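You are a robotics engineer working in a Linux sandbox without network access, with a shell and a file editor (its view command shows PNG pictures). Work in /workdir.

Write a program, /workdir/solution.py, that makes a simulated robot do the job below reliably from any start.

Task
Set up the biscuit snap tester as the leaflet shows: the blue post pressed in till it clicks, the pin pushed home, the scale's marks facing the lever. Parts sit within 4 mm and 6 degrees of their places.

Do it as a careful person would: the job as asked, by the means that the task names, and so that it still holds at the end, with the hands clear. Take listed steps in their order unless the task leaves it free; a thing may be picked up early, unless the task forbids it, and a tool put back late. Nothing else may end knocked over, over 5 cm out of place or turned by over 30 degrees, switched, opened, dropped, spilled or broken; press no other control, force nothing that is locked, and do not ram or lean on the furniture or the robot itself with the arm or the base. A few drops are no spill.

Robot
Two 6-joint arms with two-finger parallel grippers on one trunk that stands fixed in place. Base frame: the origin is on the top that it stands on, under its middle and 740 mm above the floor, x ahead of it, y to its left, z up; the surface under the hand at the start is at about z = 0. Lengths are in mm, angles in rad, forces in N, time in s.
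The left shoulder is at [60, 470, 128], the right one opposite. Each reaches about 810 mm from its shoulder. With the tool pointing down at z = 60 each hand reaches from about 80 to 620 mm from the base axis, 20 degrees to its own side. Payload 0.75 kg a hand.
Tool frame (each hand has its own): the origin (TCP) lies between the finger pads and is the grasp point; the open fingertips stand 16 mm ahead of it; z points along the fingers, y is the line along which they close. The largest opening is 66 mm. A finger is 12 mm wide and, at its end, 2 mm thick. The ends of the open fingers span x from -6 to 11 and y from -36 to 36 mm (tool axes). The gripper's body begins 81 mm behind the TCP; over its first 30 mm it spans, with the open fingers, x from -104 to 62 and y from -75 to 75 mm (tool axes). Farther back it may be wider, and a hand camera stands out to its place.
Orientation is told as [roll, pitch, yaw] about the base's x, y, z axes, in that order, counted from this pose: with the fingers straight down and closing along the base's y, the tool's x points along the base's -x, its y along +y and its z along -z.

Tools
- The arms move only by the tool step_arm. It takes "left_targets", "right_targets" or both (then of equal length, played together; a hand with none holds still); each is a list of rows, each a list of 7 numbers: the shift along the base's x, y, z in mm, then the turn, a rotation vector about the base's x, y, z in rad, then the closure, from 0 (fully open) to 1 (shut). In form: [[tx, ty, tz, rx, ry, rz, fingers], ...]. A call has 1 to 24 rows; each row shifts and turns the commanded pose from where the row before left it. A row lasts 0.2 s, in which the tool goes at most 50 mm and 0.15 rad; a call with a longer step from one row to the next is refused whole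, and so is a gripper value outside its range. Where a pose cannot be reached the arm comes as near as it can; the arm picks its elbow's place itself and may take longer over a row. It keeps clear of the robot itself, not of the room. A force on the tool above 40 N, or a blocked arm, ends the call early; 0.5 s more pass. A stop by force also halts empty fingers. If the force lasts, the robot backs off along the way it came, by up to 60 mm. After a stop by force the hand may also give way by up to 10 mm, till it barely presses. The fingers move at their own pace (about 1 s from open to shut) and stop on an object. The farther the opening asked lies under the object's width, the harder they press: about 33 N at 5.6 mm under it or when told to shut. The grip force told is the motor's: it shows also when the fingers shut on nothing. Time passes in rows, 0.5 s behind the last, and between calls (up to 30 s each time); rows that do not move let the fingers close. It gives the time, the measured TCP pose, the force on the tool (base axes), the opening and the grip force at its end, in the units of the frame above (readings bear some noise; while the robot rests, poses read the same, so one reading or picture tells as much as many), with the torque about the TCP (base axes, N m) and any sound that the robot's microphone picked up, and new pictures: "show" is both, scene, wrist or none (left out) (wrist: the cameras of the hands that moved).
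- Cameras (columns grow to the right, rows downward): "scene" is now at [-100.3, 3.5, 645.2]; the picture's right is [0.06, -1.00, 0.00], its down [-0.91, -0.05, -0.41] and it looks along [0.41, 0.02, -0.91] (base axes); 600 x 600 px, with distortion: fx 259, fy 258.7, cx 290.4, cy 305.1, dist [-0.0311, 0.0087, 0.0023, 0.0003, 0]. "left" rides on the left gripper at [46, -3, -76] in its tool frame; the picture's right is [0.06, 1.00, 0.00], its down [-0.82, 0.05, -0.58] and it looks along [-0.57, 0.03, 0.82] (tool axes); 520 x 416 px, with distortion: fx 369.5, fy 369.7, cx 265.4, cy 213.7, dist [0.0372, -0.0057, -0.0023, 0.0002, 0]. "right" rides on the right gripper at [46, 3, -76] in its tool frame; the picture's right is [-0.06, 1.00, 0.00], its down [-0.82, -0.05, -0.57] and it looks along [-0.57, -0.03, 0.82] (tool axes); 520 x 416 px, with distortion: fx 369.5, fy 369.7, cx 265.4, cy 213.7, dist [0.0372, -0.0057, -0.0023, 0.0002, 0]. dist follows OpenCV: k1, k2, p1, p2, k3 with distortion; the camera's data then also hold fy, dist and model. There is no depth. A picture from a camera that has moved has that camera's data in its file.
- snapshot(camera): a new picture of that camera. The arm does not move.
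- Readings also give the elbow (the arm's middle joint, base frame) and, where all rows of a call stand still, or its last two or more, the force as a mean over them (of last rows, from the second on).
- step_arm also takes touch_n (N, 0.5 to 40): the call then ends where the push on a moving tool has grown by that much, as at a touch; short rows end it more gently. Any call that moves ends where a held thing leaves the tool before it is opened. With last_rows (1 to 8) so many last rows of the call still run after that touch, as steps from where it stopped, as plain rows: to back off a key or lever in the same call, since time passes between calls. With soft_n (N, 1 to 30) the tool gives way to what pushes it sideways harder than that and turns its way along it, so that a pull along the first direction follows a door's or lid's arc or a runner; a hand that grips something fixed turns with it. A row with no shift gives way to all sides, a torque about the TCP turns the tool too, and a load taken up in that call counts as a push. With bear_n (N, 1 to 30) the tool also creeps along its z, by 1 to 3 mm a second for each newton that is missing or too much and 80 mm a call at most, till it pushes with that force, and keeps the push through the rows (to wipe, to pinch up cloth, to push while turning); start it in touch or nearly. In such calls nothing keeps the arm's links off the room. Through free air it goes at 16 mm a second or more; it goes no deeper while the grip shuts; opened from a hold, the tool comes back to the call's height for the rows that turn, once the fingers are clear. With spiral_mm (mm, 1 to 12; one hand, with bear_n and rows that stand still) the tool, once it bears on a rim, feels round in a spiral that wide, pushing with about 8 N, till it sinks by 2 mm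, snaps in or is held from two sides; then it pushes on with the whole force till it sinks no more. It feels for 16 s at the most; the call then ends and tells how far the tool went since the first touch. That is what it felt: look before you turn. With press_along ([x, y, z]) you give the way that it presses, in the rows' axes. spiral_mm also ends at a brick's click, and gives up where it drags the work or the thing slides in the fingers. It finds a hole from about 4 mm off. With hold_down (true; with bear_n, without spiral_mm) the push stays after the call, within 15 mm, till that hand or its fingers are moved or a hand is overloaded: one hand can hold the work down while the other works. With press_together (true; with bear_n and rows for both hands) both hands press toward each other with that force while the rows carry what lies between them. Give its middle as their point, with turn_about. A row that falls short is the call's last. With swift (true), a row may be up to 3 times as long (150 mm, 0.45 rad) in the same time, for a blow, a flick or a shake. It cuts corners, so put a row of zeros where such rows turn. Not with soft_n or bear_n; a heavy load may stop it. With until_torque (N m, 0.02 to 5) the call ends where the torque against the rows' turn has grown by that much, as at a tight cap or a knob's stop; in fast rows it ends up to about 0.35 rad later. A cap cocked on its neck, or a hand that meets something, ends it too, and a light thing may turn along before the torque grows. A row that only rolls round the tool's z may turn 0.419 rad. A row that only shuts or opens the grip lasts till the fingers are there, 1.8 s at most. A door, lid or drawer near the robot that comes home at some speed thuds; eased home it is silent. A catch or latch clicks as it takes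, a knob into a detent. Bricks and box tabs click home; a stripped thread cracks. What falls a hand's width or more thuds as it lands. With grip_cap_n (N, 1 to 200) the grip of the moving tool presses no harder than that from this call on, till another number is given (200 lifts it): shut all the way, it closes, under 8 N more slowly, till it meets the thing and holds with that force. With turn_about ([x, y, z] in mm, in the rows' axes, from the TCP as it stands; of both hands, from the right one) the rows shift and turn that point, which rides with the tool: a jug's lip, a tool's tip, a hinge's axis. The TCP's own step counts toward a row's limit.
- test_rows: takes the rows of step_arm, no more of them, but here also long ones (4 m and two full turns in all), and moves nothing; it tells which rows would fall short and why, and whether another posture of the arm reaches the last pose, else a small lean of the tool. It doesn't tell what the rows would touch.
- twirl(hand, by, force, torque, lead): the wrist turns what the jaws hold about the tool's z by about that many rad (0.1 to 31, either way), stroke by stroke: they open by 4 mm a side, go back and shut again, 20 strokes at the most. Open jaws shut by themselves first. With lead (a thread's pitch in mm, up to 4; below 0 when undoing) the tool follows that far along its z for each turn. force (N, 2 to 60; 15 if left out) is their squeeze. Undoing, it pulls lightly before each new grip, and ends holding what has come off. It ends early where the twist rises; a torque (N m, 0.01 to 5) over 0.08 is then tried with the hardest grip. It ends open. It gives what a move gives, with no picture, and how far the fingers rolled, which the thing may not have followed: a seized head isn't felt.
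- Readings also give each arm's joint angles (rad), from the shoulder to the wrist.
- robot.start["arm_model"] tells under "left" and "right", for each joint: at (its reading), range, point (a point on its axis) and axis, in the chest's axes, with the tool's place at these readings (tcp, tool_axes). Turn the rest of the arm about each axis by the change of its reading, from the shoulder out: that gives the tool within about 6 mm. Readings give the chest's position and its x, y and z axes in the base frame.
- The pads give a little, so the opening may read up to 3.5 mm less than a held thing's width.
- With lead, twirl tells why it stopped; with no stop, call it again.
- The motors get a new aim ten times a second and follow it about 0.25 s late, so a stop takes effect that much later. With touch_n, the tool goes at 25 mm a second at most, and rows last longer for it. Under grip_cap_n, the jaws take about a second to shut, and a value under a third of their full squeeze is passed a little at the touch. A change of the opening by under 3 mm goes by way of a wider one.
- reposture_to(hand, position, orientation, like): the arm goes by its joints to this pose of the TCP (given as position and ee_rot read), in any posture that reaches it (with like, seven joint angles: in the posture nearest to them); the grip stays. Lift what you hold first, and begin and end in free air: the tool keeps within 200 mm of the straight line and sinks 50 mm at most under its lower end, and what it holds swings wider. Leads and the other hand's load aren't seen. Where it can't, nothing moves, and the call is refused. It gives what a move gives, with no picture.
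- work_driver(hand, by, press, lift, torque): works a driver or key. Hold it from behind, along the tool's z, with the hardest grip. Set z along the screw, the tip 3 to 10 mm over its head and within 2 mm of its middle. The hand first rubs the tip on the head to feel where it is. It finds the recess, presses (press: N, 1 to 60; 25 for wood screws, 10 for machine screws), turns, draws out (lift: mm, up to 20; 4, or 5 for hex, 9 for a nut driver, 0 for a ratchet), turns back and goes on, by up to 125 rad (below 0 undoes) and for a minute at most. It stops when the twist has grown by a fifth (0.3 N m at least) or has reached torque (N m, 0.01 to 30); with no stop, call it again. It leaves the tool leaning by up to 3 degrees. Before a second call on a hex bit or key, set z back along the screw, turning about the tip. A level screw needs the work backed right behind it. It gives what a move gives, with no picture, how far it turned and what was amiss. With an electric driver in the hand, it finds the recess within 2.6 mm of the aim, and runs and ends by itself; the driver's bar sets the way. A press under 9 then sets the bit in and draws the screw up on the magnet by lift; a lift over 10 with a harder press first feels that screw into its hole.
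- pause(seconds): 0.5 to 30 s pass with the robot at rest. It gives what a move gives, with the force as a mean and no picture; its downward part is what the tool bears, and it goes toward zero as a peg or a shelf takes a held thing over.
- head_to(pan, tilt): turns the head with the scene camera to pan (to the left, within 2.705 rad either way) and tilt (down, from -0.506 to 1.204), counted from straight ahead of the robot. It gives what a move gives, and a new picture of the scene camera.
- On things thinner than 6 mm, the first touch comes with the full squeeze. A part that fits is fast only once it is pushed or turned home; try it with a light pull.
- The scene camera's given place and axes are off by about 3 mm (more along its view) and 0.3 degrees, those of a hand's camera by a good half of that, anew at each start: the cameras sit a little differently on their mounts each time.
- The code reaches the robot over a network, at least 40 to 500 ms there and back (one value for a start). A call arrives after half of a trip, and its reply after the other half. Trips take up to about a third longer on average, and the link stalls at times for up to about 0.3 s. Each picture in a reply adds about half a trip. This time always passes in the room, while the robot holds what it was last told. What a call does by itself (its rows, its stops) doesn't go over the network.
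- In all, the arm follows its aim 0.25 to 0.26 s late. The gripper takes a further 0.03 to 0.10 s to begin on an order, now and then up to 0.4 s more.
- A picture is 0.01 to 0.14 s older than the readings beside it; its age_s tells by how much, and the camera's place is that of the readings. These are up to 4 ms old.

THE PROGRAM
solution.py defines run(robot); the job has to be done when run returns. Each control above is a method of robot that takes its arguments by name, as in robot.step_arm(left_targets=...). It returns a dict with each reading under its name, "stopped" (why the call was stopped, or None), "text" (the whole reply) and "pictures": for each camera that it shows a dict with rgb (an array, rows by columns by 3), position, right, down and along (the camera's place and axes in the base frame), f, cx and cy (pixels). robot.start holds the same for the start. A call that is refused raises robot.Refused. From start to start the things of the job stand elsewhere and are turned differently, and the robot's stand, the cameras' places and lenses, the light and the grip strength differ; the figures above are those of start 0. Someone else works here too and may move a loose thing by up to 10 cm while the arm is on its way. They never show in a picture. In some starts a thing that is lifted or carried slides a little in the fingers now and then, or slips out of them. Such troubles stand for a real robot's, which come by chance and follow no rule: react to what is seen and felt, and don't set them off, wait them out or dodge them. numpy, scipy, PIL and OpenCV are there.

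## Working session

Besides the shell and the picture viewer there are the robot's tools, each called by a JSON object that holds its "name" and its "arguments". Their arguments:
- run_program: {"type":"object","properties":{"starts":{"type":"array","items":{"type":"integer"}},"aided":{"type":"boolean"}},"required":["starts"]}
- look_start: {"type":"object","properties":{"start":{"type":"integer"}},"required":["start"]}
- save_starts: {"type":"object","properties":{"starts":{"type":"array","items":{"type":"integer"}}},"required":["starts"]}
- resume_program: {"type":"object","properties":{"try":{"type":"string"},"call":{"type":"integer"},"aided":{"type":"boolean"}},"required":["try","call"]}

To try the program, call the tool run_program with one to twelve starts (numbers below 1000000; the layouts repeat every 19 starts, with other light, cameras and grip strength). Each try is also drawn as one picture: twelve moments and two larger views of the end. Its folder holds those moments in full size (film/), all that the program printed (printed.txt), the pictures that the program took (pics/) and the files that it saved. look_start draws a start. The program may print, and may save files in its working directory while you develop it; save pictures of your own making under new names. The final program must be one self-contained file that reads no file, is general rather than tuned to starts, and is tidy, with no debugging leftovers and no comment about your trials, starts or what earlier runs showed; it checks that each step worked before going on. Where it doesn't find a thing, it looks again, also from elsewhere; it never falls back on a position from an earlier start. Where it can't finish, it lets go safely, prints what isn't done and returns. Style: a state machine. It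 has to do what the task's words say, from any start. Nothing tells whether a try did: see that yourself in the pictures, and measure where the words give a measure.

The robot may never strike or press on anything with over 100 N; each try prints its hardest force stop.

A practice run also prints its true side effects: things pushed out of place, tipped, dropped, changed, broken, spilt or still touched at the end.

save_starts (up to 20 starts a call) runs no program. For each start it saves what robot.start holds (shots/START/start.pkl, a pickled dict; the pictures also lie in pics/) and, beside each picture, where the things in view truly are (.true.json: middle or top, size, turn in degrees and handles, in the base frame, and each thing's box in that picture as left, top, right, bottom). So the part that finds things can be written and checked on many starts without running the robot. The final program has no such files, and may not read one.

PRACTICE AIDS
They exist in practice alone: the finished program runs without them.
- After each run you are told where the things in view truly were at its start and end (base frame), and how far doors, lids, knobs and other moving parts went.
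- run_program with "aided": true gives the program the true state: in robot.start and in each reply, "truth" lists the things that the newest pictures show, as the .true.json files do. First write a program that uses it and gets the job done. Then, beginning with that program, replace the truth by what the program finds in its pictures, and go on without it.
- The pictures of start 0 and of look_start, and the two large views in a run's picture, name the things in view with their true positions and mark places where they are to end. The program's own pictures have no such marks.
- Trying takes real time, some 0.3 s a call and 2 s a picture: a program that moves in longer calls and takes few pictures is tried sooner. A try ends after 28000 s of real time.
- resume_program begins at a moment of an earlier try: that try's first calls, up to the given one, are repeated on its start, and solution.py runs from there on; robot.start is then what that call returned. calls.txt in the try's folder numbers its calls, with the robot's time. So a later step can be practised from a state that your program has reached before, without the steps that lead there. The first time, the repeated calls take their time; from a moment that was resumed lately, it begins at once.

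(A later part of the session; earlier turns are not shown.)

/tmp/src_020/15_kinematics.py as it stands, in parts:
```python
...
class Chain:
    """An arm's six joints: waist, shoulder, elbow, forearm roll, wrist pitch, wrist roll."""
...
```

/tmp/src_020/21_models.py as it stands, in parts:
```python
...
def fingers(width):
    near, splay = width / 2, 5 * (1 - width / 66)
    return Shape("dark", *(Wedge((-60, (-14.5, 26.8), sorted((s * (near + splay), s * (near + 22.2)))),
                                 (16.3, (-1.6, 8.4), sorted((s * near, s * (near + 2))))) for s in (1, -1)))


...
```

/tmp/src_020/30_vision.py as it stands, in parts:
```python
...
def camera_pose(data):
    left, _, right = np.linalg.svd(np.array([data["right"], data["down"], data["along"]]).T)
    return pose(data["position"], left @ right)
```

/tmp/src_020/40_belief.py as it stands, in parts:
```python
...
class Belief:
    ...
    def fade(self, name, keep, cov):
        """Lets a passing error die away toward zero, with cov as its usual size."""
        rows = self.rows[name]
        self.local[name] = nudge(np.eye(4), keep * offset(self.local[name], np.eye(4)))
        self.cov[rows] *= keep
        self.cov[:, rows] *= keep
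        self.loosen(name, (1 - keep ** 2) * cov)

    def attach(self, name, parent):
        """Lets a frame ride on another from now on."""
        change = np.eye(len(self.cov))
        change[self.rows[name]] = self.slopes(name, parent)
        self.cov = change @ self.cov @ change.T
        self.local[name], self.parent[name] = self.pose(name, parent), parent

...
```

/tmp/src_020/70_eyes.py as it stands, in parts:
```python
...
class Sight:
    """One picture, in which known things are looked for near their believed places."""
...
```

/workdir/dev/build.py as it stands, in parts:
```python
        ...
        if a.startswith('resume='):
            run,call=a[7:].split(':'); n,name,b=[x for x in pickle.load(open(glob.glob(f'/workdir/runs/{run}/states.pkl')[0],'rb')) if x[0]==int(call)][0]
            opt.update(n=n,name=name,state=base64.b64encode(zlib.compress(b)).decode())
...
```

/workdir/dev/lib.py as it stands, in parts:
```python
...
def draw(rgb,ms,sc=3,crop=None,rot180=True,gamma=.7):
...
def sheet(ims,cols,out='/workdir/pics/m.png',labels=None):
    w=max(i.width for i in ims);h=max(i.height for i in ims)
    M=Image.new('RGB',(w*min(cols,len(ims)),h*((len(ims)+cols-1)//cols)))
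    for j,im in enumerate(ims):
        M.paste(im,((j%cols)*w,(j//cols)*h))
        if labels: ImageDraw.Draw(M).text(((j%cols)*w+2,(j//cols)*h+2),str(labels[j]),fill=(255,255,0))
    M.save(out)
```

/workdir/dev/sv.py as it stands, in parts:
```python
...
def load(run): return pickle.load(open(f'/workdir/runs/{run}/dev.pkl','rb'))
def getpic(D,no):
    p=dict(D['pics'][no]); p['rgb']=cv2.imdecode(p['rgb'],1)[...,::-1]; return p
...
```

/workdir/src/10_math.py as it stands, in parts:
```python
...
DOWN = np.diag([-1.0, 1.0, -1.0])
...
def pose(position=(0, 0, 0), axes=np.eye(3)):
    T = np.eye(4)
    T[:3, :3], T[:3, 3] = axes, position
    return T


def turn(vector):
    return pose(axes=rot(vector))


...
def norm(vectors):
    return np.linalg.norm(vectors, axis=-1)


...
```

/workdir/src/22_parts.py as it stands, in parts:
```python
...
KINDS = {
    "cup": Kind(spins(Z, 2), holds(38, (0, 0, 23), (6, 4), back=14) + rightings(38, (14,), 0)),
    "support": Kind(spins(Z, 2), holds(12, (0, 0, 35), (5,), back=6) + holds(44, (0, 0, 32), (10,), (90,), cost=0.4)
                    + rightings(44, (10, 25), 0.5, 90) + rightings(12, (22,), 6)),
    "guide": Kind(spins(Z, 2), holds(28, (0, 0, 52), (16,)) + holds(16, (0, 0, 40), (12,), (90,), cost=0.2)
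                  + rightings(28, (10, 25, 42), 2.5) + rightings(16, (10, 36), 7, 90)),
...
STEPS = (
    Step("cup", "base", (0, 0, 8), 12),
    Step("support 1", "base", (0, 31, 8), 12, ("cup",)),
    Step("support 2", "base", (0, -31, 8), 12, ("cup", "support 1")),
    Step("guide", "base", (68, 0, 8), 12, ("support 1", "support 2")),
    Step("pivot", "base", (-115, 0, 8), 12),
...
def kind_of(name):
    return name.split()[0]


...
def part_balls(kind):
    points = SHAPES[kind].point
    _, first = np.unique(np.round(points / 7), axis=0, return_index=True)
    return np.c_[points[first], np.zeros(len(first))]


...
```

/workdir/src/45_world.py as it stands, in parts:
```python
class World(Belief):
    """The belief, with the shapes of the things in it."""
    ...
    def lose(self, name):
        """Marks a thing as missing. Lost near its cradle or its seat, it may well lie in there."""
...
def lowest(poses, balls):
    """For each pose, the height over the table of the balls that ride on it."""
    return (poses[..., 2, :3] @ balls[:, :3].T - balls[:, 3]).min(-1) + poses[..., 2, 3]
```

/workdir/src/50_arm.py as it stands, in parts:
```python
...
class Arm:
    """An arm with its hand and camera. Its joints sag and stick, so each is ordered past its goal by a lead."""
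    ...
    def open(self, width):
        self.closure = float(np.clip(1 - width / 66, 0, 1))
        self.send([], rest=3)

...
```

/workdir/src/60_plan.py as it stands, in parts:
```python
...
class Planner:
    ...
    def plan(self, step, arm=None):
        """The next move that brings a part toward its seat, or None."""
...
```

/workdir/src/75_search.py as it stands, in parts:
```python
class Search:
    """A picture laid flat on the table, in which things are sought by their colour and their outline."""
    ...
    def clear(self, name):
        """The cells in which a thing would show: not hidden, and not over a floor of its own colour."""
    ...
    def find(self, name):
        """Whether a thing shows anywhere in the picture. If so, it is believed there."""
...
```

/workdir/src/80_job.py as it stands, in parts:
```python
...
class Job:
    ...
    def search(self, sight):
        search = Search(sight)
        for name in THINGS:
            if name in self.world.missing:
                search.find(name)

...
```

```bash
cd /workdir && dev/lp 024_start81 270 366 | cut -c1-170; echo ------; dev/lp 024_start86 360 400 | cut -c1-170
```

```text
271 trim 3 c .0 [-1.7 -2.3 -1.4 1 -.5 .1] -> [-.9 -1.8 2.7 .6 -.2 .2]
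273 #134 p59 pivot .81 s1 l1622 [.1 -.3 .8 0 0 0]
277 trim 4 c 1.0 [-1.7 -4.7 3.4 1.5 -.7 0] -> [.1 .5 0 -.4 .3 .2]
278 shut 31.4 32.6
279 CARRY pivot left
280 DROP pivot row 4 of 11 at [204.6 101.3 53.8] low 53
282 RECOVER pivot left
284 open 10.2 10.0
285 SEEK pivot left
287 search p60 pivot True .78 [237.1 114.1 16] up -.00
287 CHOOSE pivot left
287 plan pivot left w 26 lean 45 cost 5.8 [229.7 162.8 20] spot [70 -175 0]
287 APPROACH pivot left
289 #136 p61 pivot .63 s1 l756 [-.1 .7 -1.1 -.3 0 0]
289 #138 p61 base .72 s1 l649 [-.3 -1 .1 -.1 .1 0]
289 plan pivot left w 26 lean 45 cost 5.8 [229.9 161.8 20.1] spot [70 -175 0]
289 GRASP pivot left
291 trim 1 c 1.0 [4.3 -4 .2 .7 1.4 -.8] -> [2.5 -.1 -.3 .1 .5 -.6]
293 #139 p62 pivot .55 s0 l1337 [0 .4 -.6 0 .1 0]
295 trim 2 c 1.0 [3.5 -3.9 -1.2 .7 .9 -.2] -> [.7 .3 .5 -.6 -.6 -.2]
296 shut 25.7 32.7
297 CARRY pivot left
300 #141 p63 pivot .51 s0 l1351 [-.5 -.3 .2 0 .1 .1]
300 SET_DOWN pivot left
302 trim 2 c 1.0 [2.8 -3.6 .6 -1.3 -.8 0] -> [-.4 .2 -1.8 .1 .3 .3]
303 push [72.7 -172.9 51.1]
304 push [72.3 -174.5 50.9]
304 RELEASE pivot left
306 open 40.0 40.3
308 CHECK pivot left
309 #144 p64 pivot .46 s2 l770 [1.2 -.2 .9 .2 -.6 .2]
309 SEEK pivot left
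314 search p65 pivot True .56 [70.1 -176.6 0] up 1.00
314 CHOOSE pivot right
314 plan pivot right w 32 lean 5 cost .0 [73 -178.2 52.6] spot None
314 APPROACH pivot right
316 #147 p66 pivot .60 s0 l881 [-.9 -.3 -.2 -.2 .1 -.1]
316 #149 p66 base .72 s1 l552 [-1.3 -1 -.9 -.1 -.1 -.1]
316 plan pivot right w 32 lean 5 cost .0 [73.5 -178.6 52.6] spot None
316 GRASP pivot right
318 trim 1 c 1.0 [1 -.4 -5.6 .1 .2 -.2] -> [.5 -.7 -.3 .2 0 -.3]
320 #150 p67 pivot .62 s1 l1551 [-.4 -.6 .3 -.1 0 .1]
321 trim 1 c 1.0 [-.7 -.5 -5.1 .2 -.2 0] -> [-.2 -.1 -.2 .3 -.7 0]
322 shut 31.4 32.4
323 CARRY pivot right
325 #152 p68 pivot .55 s0 l1592 [-.2 -.1 .1 .2 0 -.2]
325 #155 p68 base .89 s0 l842 [.7 -.3 .2 .2 -.1 0]
325 FIT pivot right
326 trim 1 c 1.0 [-.4 1 14.6 -4.3 -7.5 -.1] -> [-1.2 -.2 0 -.2 -.3 .1]
327 #157 p69 pivot .56 s1 l1587 [.1 0 .1 0 -.1 .2]
327 #160 p69 base .81 s0 l678 [.1 .1 .4 0 -.1 0]
329 trim 2 c 1.0 [-1.6 0 3.9 -.2 -.3 .2] -> [.7 0 -.7 0 0 0]
330 push [-2.6 2.2 13.2 4.6 7.9 .3]
331 push [.3 -.7 10.1 4.5 7.7 -.1]
332 push [.2 -.4 2.1 1.1 1.7 .1]
333 push [.1 -.5 1.1 0 .1 0]
334 push [.2 -.4 1 -.1 -.1 -.1]
335 push [.1 -.4 1 -.1 -.1 .1]
336 push [-.1 -.3 .9 -.1 0 -.2]
337 push [-.1 -.1 .9 0 -.1 -.1]
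338 #162 p70 pivot .54 s0 l1462 [.1 0 0 .1 -.1 0]
338 #165 p70 base .84 s0 l778 [-.1 -.1 -.2 0 0 0]
339 push [-.1 0 .9 -.1 0 -.1]
340 push [-.1 .1 .7 0 0 -.3]
341 push [-.3 .1 .3 -.1 -.1 0]
342 push [-3 .2 -4.5 0 .7 -.3]
342 RELEASE pivot right
344 open 46.0 46.6
346 CHECK pivot right
347 #167 p71 base .87 s0 l1772 [.3 .5 .6 0 0 0]
347 #169 p71 pivot .61 s0 l827 [.1 .3 0 0 .1 0]
347 seat [.1 .2 0 0 .1 0]
347 CHOOSE pivot right
347 PRESS_POST pivot right
349 #172 p72 base .86 s1 l691 [.4 0 -.3 -.4 .2 .1]
349 #174 p72 pivot .48 s7 l671 [-1.4 .1 1.2 .4 .6 0]
350 trim 1 c 1.0 [-3.9 -.3 -35.8 .3 0 -.1] -> [-1.1 1.9 -.8 -.5 -.1 .2]
351 push [234.8 -190.2 111.8]
352 push [235.1 -189.1 111.7]
353 push [235.1 -189.2 111.6]
354 push [235.1 -189.3 111.7]
355 push [235.2 -189.9 111.7]
356 push [235.1 -190.2 111.6]
357 !! step_arm stopped in row 11 (right hand): the force on the tool passed its limit at 42 N (the readings are from after the stop); the commanded pose is now the measu
357 RECOVER pivot right
359 open 12.4 12.5
360 CHOOSE pivot right
360 PRESS_POST pivot right
363 #176 p73 base .80 s0 l831 [-.2 0 -.5 -.1 .1 .1]
363 #178 p73 pivot .42 s3 l761 [-.1 .6 -.5 .5 .3 -.1]
363 SEEK pivot right
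365 search p74 base True .81 [255.9 -75.3 0] up 1.00
365 CHOOSE pivot right
365 PRESS_POST pivot right
------
360 #200 p71 pivot .88 s2 l868 [0 .7 -.2 -.2 .1 .1]
360 #202 p71 leaflet .93 s4 l394 [-1.2 -.8 -1.1 -.5 .1 .3]
360 plan pivot left w 32 lean 5 cost .0 [403.2 112.8 52.6] spot None
360 GRASP pivot left
362 trim 1 c 1.0 [1.1 -.5 -6.8 .3 .3 -.1] -> [.3 .3 -.7 .4 -.1 0]
364 #203 p72 pivot .83 s2 l1563 [0 .3 .7 -.3 0 -.2]
368 trim 4 c 1.0 [-1.2 .1 -3.7 -.2 .1 -.1] -> [.1 -.6 -.6 .2 .7 -.1]
369 shut 31.4 33.0
370 CARRY pivot left
371 DROP pivot row 4 of 31 at [380.5 127.4 39] low 38
373 RECOVER pivot left
375 CARRY pivot left
378 #205 p73 pivot .26 s11 l1435 [-1.8 3.3 -.8 .6 .1 .5]
378 FIT pivot left
380 !! step_arm stopped in row 9 (left hand): the force on the tool passed its limit at 40 N (the readings are from after the stop); the commanded pose is now the measure
380 RECOVER pivot left
382 CARRY pivot left
385 #209 p74 pivot .26 s4 l1563 [-1.3 2.9 0 2.4 1.1 -.4]
385 SET_DOWN pivot left
389 trim 4 c .0 [-3.5 .1 21.9 -.7 .1 0] -> [2.2 -2 8.9 -.9 -.6 .1]
390 push [313.4 277.4 62.8]
391 push [312.7 276.7 62]
392 push [312.6 276.6 61.6]
393 push [313.3 276.6 60.4]
394 push [313.1 276.6 60.1]
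394 RELEASE pivot left
396 open 46.0 46.5
398 CHECK pivot left
399 #212 p75 pivot .85 s17 l861 [-13.3 -.3 -.6 -.1 .1 .2]
399 CHOOSE pivot left
399 plan pivot left w 32 lean 5 cost .1 [304.4 272.6 52.6] spot None
399 APPROACH pivot left
```

```bash
cd /workdir
cat dev/lib.py dev/sv.py dev/se.py dev/pl2.py dev/ed.py
```

```text
import glob,os,pickle,sys,time
import numpy as np
from PIL import Image, ImageDraw
for _f in sorted(glob.glob('/workdir/src/*.py')): exec(compile(open(_f).read(),_f,'exec'))
np.set_printoptions(precision=2,suppress=True,linewidth=200)
TN={'tester base':'base','guide post':'guide','biscuit support':'support','crumb cup':'cup','scale plate':'scale','finger biscuit':'biscuit','lever arm':'lever','pivot pin':'pin','weight carrier':'carrier','large weight':'large','medium weight':'medium','small weight':'small','pivot post':'pivot','leaflet':'leaflet','lever holder':'holder','biscuit rest':'rest'}
def tpose(t):
    n=TN[t['name']]; R=rot(Z*t['yaw']*DEG)
    off={'lever':[0,0,-6],'pin':[0,11,0]}.get(n,[0,0,t['size'][2]/2])
    p=np.array(t['centre'])-R@off
    if n not in('lever','pin') and t['tilt']==0: p[2]=t['foot_top_z'][0]
    return n,pose(p,R)
def campose(p):
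    R=np.array([p['right'],p['down'],p['along']]).T; u,_,v=np.linalg.svd(R)
    return pose(p['position'],u@v)
def draw(rgb,ms,sc=3,crop=None,rot180=True,gamma=.7):
    a=(255*(np.clip(rgb,0,255)/255.)**gamma).astype(np.uint8)
    im=Image.fromarray(a).resize((int(a.shape[1]*sc),int(a.shape[0]*sc)),Image.BICUBIC); d=ImageDraw.Draw(im); P=[]
    for m in ms:
        o=getattr(m,'outline',m)
        if not hasattr(o,'local'): continue
        px=o.picture.project(carry(m.T,o.local)); P.append(px)
        for k,(u,v) in enumerate((px+.5)*sc-.5):
            ok=m.hits[k]>.4 if hasattr(m,'hits') else True
            d.rectangle([u-.5,v-.5,u+.5,v+.5],fill=(0,255,255) if ok else (255,0,255))
    if crop and P:
        P=np.concatenate(P); c=(P.min(0)+P.max(0))/2*sc; im=im.crop((int(c[0]-crop[0]/2),int(c[1]-crop[1]/2),int(c[0]-crop[0]/2)+crop[0],int(c[1]-crop[1]/2)+crop[1]))
    return im.rotate(180) if rot180 else im
def sheet(ims,cols,out='/workdir/pics/m.png',labels=None):
    w=max(i.width for i in ims);h=max(i.height for i in ims)
    M=Image.new('RGB',(w*min(cols,len(ims)),h*((len(ims)+cols-1)//cols)))
    for j,im in enumerate(ims):
        M.paste(im,((j%cols)*w,(j//cols)*h))
        if labels: ImageDraw.Draw(M).text(((j%cols)*w+2,(j//cols)*h+2),str(labels[j]),fill=(255,255,0))
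    M.save(out)
"""sv.py RUN see# see# ... -> pics/m.png"""
from lib import *
def load(run): return pickle.load(open(f'/workdir/runs/{run}/dev.pkl','rb'))
def getpic(D,no):
    p=dict(D['pics'][no]); p['rgb']=cv2.imdecode(p['rgb'],1)[...,::-1]; return p
def scr(s): return [(SHAPES[a] if isinstance(a,str) else fingers(a),b,c) for a,b,c in s['screens']]
if __name__=='__main__':
    ims=[];lab=[];sc=1.2;crop=None
    for a in sys.argv[1:]:
        if 'start' in a: D=load(a); continue
        if a[0]=='z': sc=float(a[1:]); crop=(620,500); continue
        if a[0]=='p': p=getpic(D,int(a[1:])); ims.append(draw(p["rgb"],[],sc=sc if sc<1.2 else 1.2,rot180=p['cam']!='scene')); lab.append(a); continue
        s=D['sees'][int(a)]; p=getpic(D,s['no']); pic=Picture(p); sh=SHAPES[kind_of(s['name'])]
        if s.get('riders'): sh=Shape(sh.colour,*sh.solids,*sh.hollows,*[b.moved(t,SHAPES[k].colour) for k,t in s['riders'] for b in SHAPES[k].solids+SHAPES[k].hollows])
        m=Match(pic,sh,s['T'],s['T'],spread(.001,.001),scr(s),(.7,))
        ims.append(draw(p['rgb'],[m],sc=sc,crop=crop,rot180=p['cam']!='scene')); lab.append('%s %s %.2f'%(a,s['name'],s['score']))
    sheet(ims,3 if len(ims)!=4 else 2,labels=lab)
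"""se.py RUNGLOB: scene search on survey pictures vs truth"""
from sv import *
import json
from multiprocessing import Pool
ORDER=['base','leaflet','holder','rest','cup','scale','pivot','guide','support 1','support 2','large','medium','small','carrier']
_b=Search.best
def _best(s,n): r=_b(s,n); s.merit=r[0]; return r
Search.best=_best
def truth(S):
    th={}
    for f in glob.glob(f'/workdir/shots/{S%19}/pics/*.true.json'):
        for t in json.load(open(f))['things']:
            if t['name'] in TN: th[tuple(t['centre'])]=t
    return th
def one(run):
    D=load(run); no=[k for k,p in enumerate(D['pics']) if p['cam']=='scene'][1]; p=getpic(D,no); S=int(run.split('start')[1])
    th=truth(S); th.update({tuple(t['centre']):t for t in p['truth'] or [] if t['name'] in TN})
    w=World()
    for s in(1,-1): w.put('stand %d'%s,None,pose((60,470*s,0)),spread(0,0))
    w.put('scene',None,camera_pose(p),spread(3,.3)); si=Sight(w,'scene',p); t0=time.process_time(); out=[]; ms=[]
    se=Search(si)
    for n in ORDER:
        t=time.process_time(); ok=se.find(n)
        if not ok: out.append(n+' NONE%d'%(se.merit*100)); continue
        for part,pl in CRADLES.get(n,{}).items(): w.put(part,n,pose(pl),spread(1,1))
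        T=w.pose(n); c=[(norm((tpose(t)[1][:2,3] if t['tilt']==0 else np.array(t['centre'][:2]))-(T[:2,3] if t['tilt']==0 else carry(T,SHAPES[kind_of(n)].middle)[:2])),k,t) for k,t in enumerate(th.values()) if TN[t['name']]==kind_of(n)]
        s=n[:3]+'%d'%(se.merit*100)
        if c:
            d,_,t=min(c); per=360 if n in('base','holder','leaflet') else 180
            dy=(np.arctan2(T[1,0],T[0,0])/DEG-t['yaw']+per/2)%per-per/2 if n not in('large','medium','small','carrier') else 0; dt=np.arccos(T[2,2].clip(-1,1))/DEG-t['tilt']
            if d>15 or abs(dy)>6 or abs(dt)>6: s+='(%.0fmm %.0f %.0f)'%(d,dy,dt)
        out.append(s); ms.append(Outline(si.picture,SHAPES[kind_of(n)],w.pose(n,'scene')))
    draw(p['rgb'],ms,sc=2,rot180=False).crop((0,240,1200,1000)).save(f'/tmp/se{S}.png')
    return '%d %.0fs '%(S,time.process_time()-t0)+' '.join(out)
if __name__=='__main__':
    cv2.setNumThreads(1)
    for l in Pool(2).imap(one,[os.path.basename(d) for a in sys.argv[1:] for d in sorted(glob.glob(f'/workdir/runs/{a}'))]): print(l,flush=True)
"""pl2.py [layouts]: plans for a lever on its side on the holder"""
from pl import *
for s in (map(int,sys.argv[1:]) if len(sys.argv)>1 else range(19)):
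  for side in (1,2):
    w=World(); truth_world(json.load(open(f'/workdir/shots/{s}/pics/000_scene.true.json'))['things'],w)
    arms=[A('left'),A('right')]
    for a in arms: w.put('stand '+a.side,None,pose(a.chain.shoulder*[1,1,0]),spread(0,0))
    w.put('left',None,np.eye(4),spread(0,0)); w.put('left camera','left',pose((46,0,-76),np.array([[0,1,0],[-.82,0,-.572],[-.572,0,.82]]).T),spread(0,0))
    if not w.known('holder'): w.stand('holder',w.pose('lever')@pose((-3.5,-35,-43)),1,1)
    P=Planner(w,arms); t0=time.time()
    for st in STEPS[:6]: w.put(st.part,st.host,pose(st.seat),spread(1,1))
    st=STEPS[6]; w.stand('lever',w.pose('holder')@pose((10,5,12.4))@RESTS['lever'][side],1,1); txt=''
    for i in range(4):
        m=P.plan(st)
        if m is None: txt+='NONE'; break
        T=w.pose(st.part)@m.hold.T; txt+=' %s w%.0f roll %.0f (%.1f)'%(m.arm.side[0].upper(),m.hold.width,np.arcsin(T[2,1])/DEG,m.cost)
        if m.spot is None: break
        w.stand(st.part,m.spot,1,1); txt+='>[%d,%d] up%.0f'%(*m.spot[:2,3],m.spot[2,2])
    print(s,side,'%.0fs'%(time.time()-t0),txt,flush=True)
def sub(f,a,b,n=1):
    f='/workdir/'+f if '/' in f else __import__('glob').glob('/workdir/src/%s*'%f)[0]
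    s=open(f).read(); assert a in s,(f,a); open(f,'w').write(s.replace(a,b) if n==0 else s.replace(a,b,n))
def between(f,a,b,new):
    f='/workdir/'+f if '/' in f else __import__('glob').glob('/workdir/src/%s*'%f)[0]
    s=open(f).read(); i=s.index(a); j=s.index(b,i+1) if b else len(s); open(f,'w').write(s[:i]+new+s[j:])
```

```bash
cd /workdir && for r in runs/024*; do echo "== $r"; awk '/DROP/{d=1} d&&/search/' $r/log.txt | sed -E 's/^ *([0-9]+) +[0-9]+/\1/; s/  */ /g; s/search //; s/ [0-9.]+s$//; s/\[ /[/; s/\.[0-9 ]*\]/]/' | awk '{printf "%s %s %s %s %s; ", $1,$2,$3,($4=="True"||$5=="True")?"T":"F",($4=="True"||$4=="False")?$5:$6} END{print ""}' | cut -c1-700; done
```

```text
== runs/024_start76
58 p20 cup T 0.91; 60 p21 cup T 0.89; 62 p22 cup T 0.88; 64 p23 cup T 0.89; 85 p26 support T 0.89; 132 p35 support T 0.85; 227 p52 guide T 0.89; 353 p75 pivot T 0.84; 431 p88 biscuit T 0.95; 476 p96 lever T 0.91; 500 p101 lever T 0.82; 560 p110 pin F 0.55; 563 p111 pin T 0.70; 567 p113 pin F 0.14; 570 p114 pin T 0.73; 574 p116 pin F 0.19; 577 p117 pin T 0.72; 581 p119 pin F 0.21; 584 p120 pin T 0.71; 588 p122 pin F 0.30; 591 p123 pin T 0.73; 595 p125 pin F 0.39; 598 p126 pin T 0.73; 602 p128 pin F 0.36; 605 p129 pin T 0.74; 609 p131 pin F 0.11; 612 p132 pin T 0.70; 616 p134 pin F 0.23; 619 p135 pin T 0.73; 623 p137 pin F 0.14; 626 p138 pin T 0.74; 
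== runs/024_start77
31 p8 cup T 0.93; 81 p17 support T 0.81; 127 p26 support T 0.91; 176 p35 guide T 0.85; 246 p48 pivot T 0.80; 337 p65 biscuit T 0.65; 382 p75 lever T 0.73; 384 p76 lever F 0.34; 387 p77 lever T 0.87; 389 p78 lever T 0.71; 
== runs/024_start78
31 p9 cup T 0.90; 87 p19 support T 0.96; 146 p32 support T 0.75; 204 p43 support T 0.92; 253 p52 guide T 0.91; 255 p53 guide T 0.90; 257 p54 guide T 0.90; 259 p55 guide T 0.91; 
== runs/024_start79
30 p9 cup T 0.82; 74 p18 support T 0.82; 78 p20 support T 0.67; 170 p38 support T 0.87; 219 p48 guide T 0.85; 262 p57 pivot T 0.78; 304 p66 biscuit T 0.96; 351 p76 lever T 1.00; 403 p85 pin T 0.79; 464 p95 scale T 0.60; 469 p97 scale T 0.72; 474 p99 scale T 0.66; 495 p102 carrier T 0.72; 572 p117 large T 0.71; 658 p129 medium T 0.84; 711 p137 small T 0.76; 
== runs/024_start80
31 p9 cup T 0.87; 75 p18 support T 0.89; 121 p27 support T 0.88; 167 p36 guide T 0.76; 169 p37 guide T 0.87; 171 p38 guide T 0.87; 173 p39 guide T 0.87; 
== runs/024_start81
70 p23 cup F 0.49; 73 p24 cup T 0.81; 75 p25 cup T 0.88; 77 p26 cup T 0.88; 79 p27 cup T 0.88; 102 p31 support T 0.90; 147 p40 support T 0.92; 287 p60 pivot T 0.78; 314 p65 pivot T 0.56; 365 p74 base T 0.81; 369 p76 base T 0.80; 
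== runs/024_start82
31 p9 cup T 0.92; 75 p18 support F 0.00; 78 p19 support T 0.82; 125 p28 support T 0.76; 172 p37 guide T 0.84; 240 p47 pivot T 0.82; 279 p55 pivot T 0.76; 324 p64 biscuit T 0.97; 326 p65 biscuit T 0.96; 328 p66 biscuit T 0.96; 330 p67 biscuit T 0.95; 
== runs/024_start84
26 p8 cup T 0.93; 75 p18 support T 0.80; 121 p27 support T 0.74; 214 p45 support T 0.87; 263 p54 guide T 0.78; 265 p55 guide T 0.77; 267 p56 guide T 0.75; 269 p57 guide T 0.76; 
== runs/024_start85
27 p8 cup T 0.67; 72 p17 support T 0.86; 122 p27 support T 0.87; 169 p36 guide T 0.89; 215 p46 pivot T 0.74; 316 p66 biscuit T 0.97; 364 p74 lever T 0.87; 433 p84 pin T 0.65; 508 p98 scale T 0.80; 581 p113 carrier T 0.69; 628 p122 large T 0.72; 685 p132 medium T 0.59; 736 p141 small T 0.83; 
== runs/024_start86
29 p10 cup T 0.70; 78 p19 support T 0.82; 183 p39 support T 0.82; 279 p56 guide T 0.88; 450 p84 biscuit F 0.00; 453 p85 biscuit F 0.00; 454 p86 biscuit F 0.00; 455 p87 biscuit F 0.00; 457 p88 biscuit F 0.00; 459 p89 biscuit F 0.00; 461 p90 biscuit F 0.00; 463 p91 biscuit F 0.00; 465 p92 biscuit F 0.00; 467 p93 biscuit F 0.00; 469 p94 biscuit F 0.00; 471 p95 biscuit F 0.00; 474 p96 biscuit F 0.00; 478 p97 biscuit F 0.00; 480 p98 biscuit F 0.00; 482 p99 biscuit F 0.00; 484 p100 biscuit F 0.00; 486 p101 biscuit F 0.00; 488 p102 biscuit F 0.00; 
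== runs/024_start89
30 p8 cup T 0.83; 75 p17 support T 0.81; 128 p28 support T 0.88; 173 p37 guide T 0.85; 249 p52 pivot T 0.81; 296 p61 biscuit T 0.98; 304 p64 biscuit T 0.94; 306 p65 biscuit T 0.94; 
== runs/024_start90
31 p9 cup T 0.92; 78 p18 support T 0.90; 126 p28 support T 0.68; 174 p38 guide T 0.91; 176 p39 guide T 0.84; 178 p40 guide T 0.82; 180 p41 guide T 0.83; 
```

```bash
cd /workdir && cat > dev/rs.py <<'E'
"""rs.py [plan] [show] RUNGLOB[:pNo,pNo] [kinds]: re-run the searches after drops (and the planner) offline"""
from sv import *
import re as _re
from multiprocessing import Pool
def restore(b):
    d=pickle.loads(b); n=6*len(d['world']['rows']); c=np.zeros((n,n)); c[np.triu_indices(n)]=d['world']['cov']; d['world']['cov']=c+np.triu(c,1).T
    w=World(); w.__dict__.update(d['world']); arms=[]
    for x in d['arms']:
        a=Arm.__new__(Arm); a.__dict__.update(x); a.world=w; a.chain=Chain((60,470*a.sign,128)); a.reaches=lambda t:True; arms.append(a)
    return w,arms,d
_b=Search.best
def _best(s,*a): r=_b(s,*a); s.r=r; return r
Search.best=_best
def cases(run):
    out=[]; fresh=False
    for l in open(f'/workdir/runs/{run}/log.txt'):
        if 'RECOVER' in l: fresh=True; rec=int(l.split()[0])
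        m=_re.search(r'^ *(\d+) .*search p(\d+) (.*?) (True|False) (\S+)',l)
        if m and 'rec' in locals(): out.append((run,int(m[2]),m[3],int(m[1]),rec,fresh,m[5])); fresh=False
    return out
DS={}
def setup(c):
    run,no,name,call,rec,fresh,old=c
    if run not in DS: DS.clear(); DS[run]=load(run),pickle.load(open(f'/workdir/runs/{run}/states.pkl','rb'))
    D,S=DS[run]; p=getpic(D,no)
    w,arms,d=restore([b for n,s,b in S if n==rec and s=='RECOVER'][0]); arm=arms[d['arm']]
    if arm.load: w.attach(arm.load,None); arm.load=None
    w.lose(name)
    if p['cam']=='scene': w.drive['head']=camera_pose(p); si=Sight(w,'scene',p)
    else:
        arm=arms[p['cam']=='right']; mv=[m for m in D['moves'] if m['n']<=call and m['side']==arm.side][-1]
        w.fade(arm.side,np.exp(-0.01-1.5*norm(mv['q']-arm.q)),arm.FLEX); arm.q=mv['q']; arm.width=66
        for node,axis,angle in zip(arm.nodes,Chain.AXES,arm.q): w.drive[node]=turn(axis*angle)
        si=Sight(w,arm.camera,p,[(fingers(66),w.pose(arm.side,arm.camera),1.0)])
    return w,arms,si,p
def one(c):
    run,no,name,call,rec,fresh,old=c; w,arms,si,p=setup(c); t=time.process_time(); se=Search(si); ok=se.find(name); T=w.pose(name)
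    txt='%s p%d %s %s %.2f (was %s) %.1fs'%(run[4:].replace('start',''),no,name,ok,se.r[0],old,time.process_time()-t)
    if ok:
        txt+=' z%.0f up%s low %.1f'%(T[2,3],T[2,:3],lowest(T,part_balls(kind_of(name))))
        if 'plan' in sys.argv:
            t=time.process_time(); m=Planner(w,arms).plan([s for s in STEPS if s.part==name][0])
            txt+=' NOPLAN' if m is None else ' plan %s w%.0f c%.1f %s'%(getattr(getattr(m,'step',None),'part',''),m.hold.width,m.cost,'relay' if m.spot is not None else '')
            txt+=' %.0fs'%(time.process_time()-t)
    im=draw(p['rgb'],[se.r[1]] if se.r[1] else [],sc=2,crop=(400,330),rot180=p['cam']!='scene').resize((400,330)) if 'show' in sys.argv else None
    return txt,im
def chosen():
    C=[]
    kinds=[a for a in sys.argv[1:] if a in KINDS]
    for a in sys.argv[1:]:
        if a[0]=='0':
            g,_,nos=a.partition(':')
            for d in sorted(glob.glob('/workdir/runs/'+g)):
                C+=[c for c in cases(os.path.basename(d)) if (str(c[1]) in nos.split(',') if nos else c[5]) and (not kinds or kind_of(c[2]) in kinds)]
    return C
if __name__=='__main__':
    cv2.setNumThreads(1); ims=[];lab=[]
    for t,im in Pool(2).imap(one,chosen(),3): print(t,flush=True); ims.append(im); lab.append(t[:40])
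    if 'show' in sys.argv: sheet(ims,4,labels=lab)
E
export OMP_NUM_THREADS=1 OPENBLAS_NUM_THREADS=1; cd dev; python3 rs.py show 024*81:60 024*79:95,97,99 024*76:110,111 024*77:75,65,77 024*85:8,84,132
```

```text
81 p60 pivot True 0.77 (was 0.78) 0.9s z16 up[ 0.  1. -0.] low -0.0
79 p95 scale True 0.63 (was 0.60) 3.7s z12 up[ 0.03 -0.99 -0.1 ] low -1.9
79 p97 scale True 0.72 (was 0.72) 3.6s z13 up[ 0.01 -0.99 -0.12] low -2.0
79 p99 scale True 0.66 (was 0.66) 2.8s z7 up[ 0.    1.   -0.08] low -2.3
76 p110 pin True 0.61 (was 0.55) 0.6s z8 up[-0.    0.09  1.  ] low -1.8
76 p111 pin True 0.73 (was 0.70) 0.6s z32 up[-0.   -0.01  1.  ] low 23.8
77 p65 biscuit True 0.65 (was 0.65) 0.2s z0 up[ 0. -0.  1.] low 0.0
77 p75 lever True 0.74 (was 0.73) 25.1s z27 up[-0.07  0.91 -0.41] low 4.8
77 p77 lever True 0.82 (was 0.87) 13.0s z40 up[0.05 0.5  0.86] low 18.6
85 p8 cup True 0.65 (was 0.67) 0.6s z0 up[ 0. -0.  1.] low 0.0
85 p84 pin True 0.66 (was 0.65) 0.5s z12 up[-0.04 -0.15  0.99] low 2.1
85 p132 medium True 0.61 (was 0.59) 0.1s z-0 up[-0.  0.  1.] low -0.0
```

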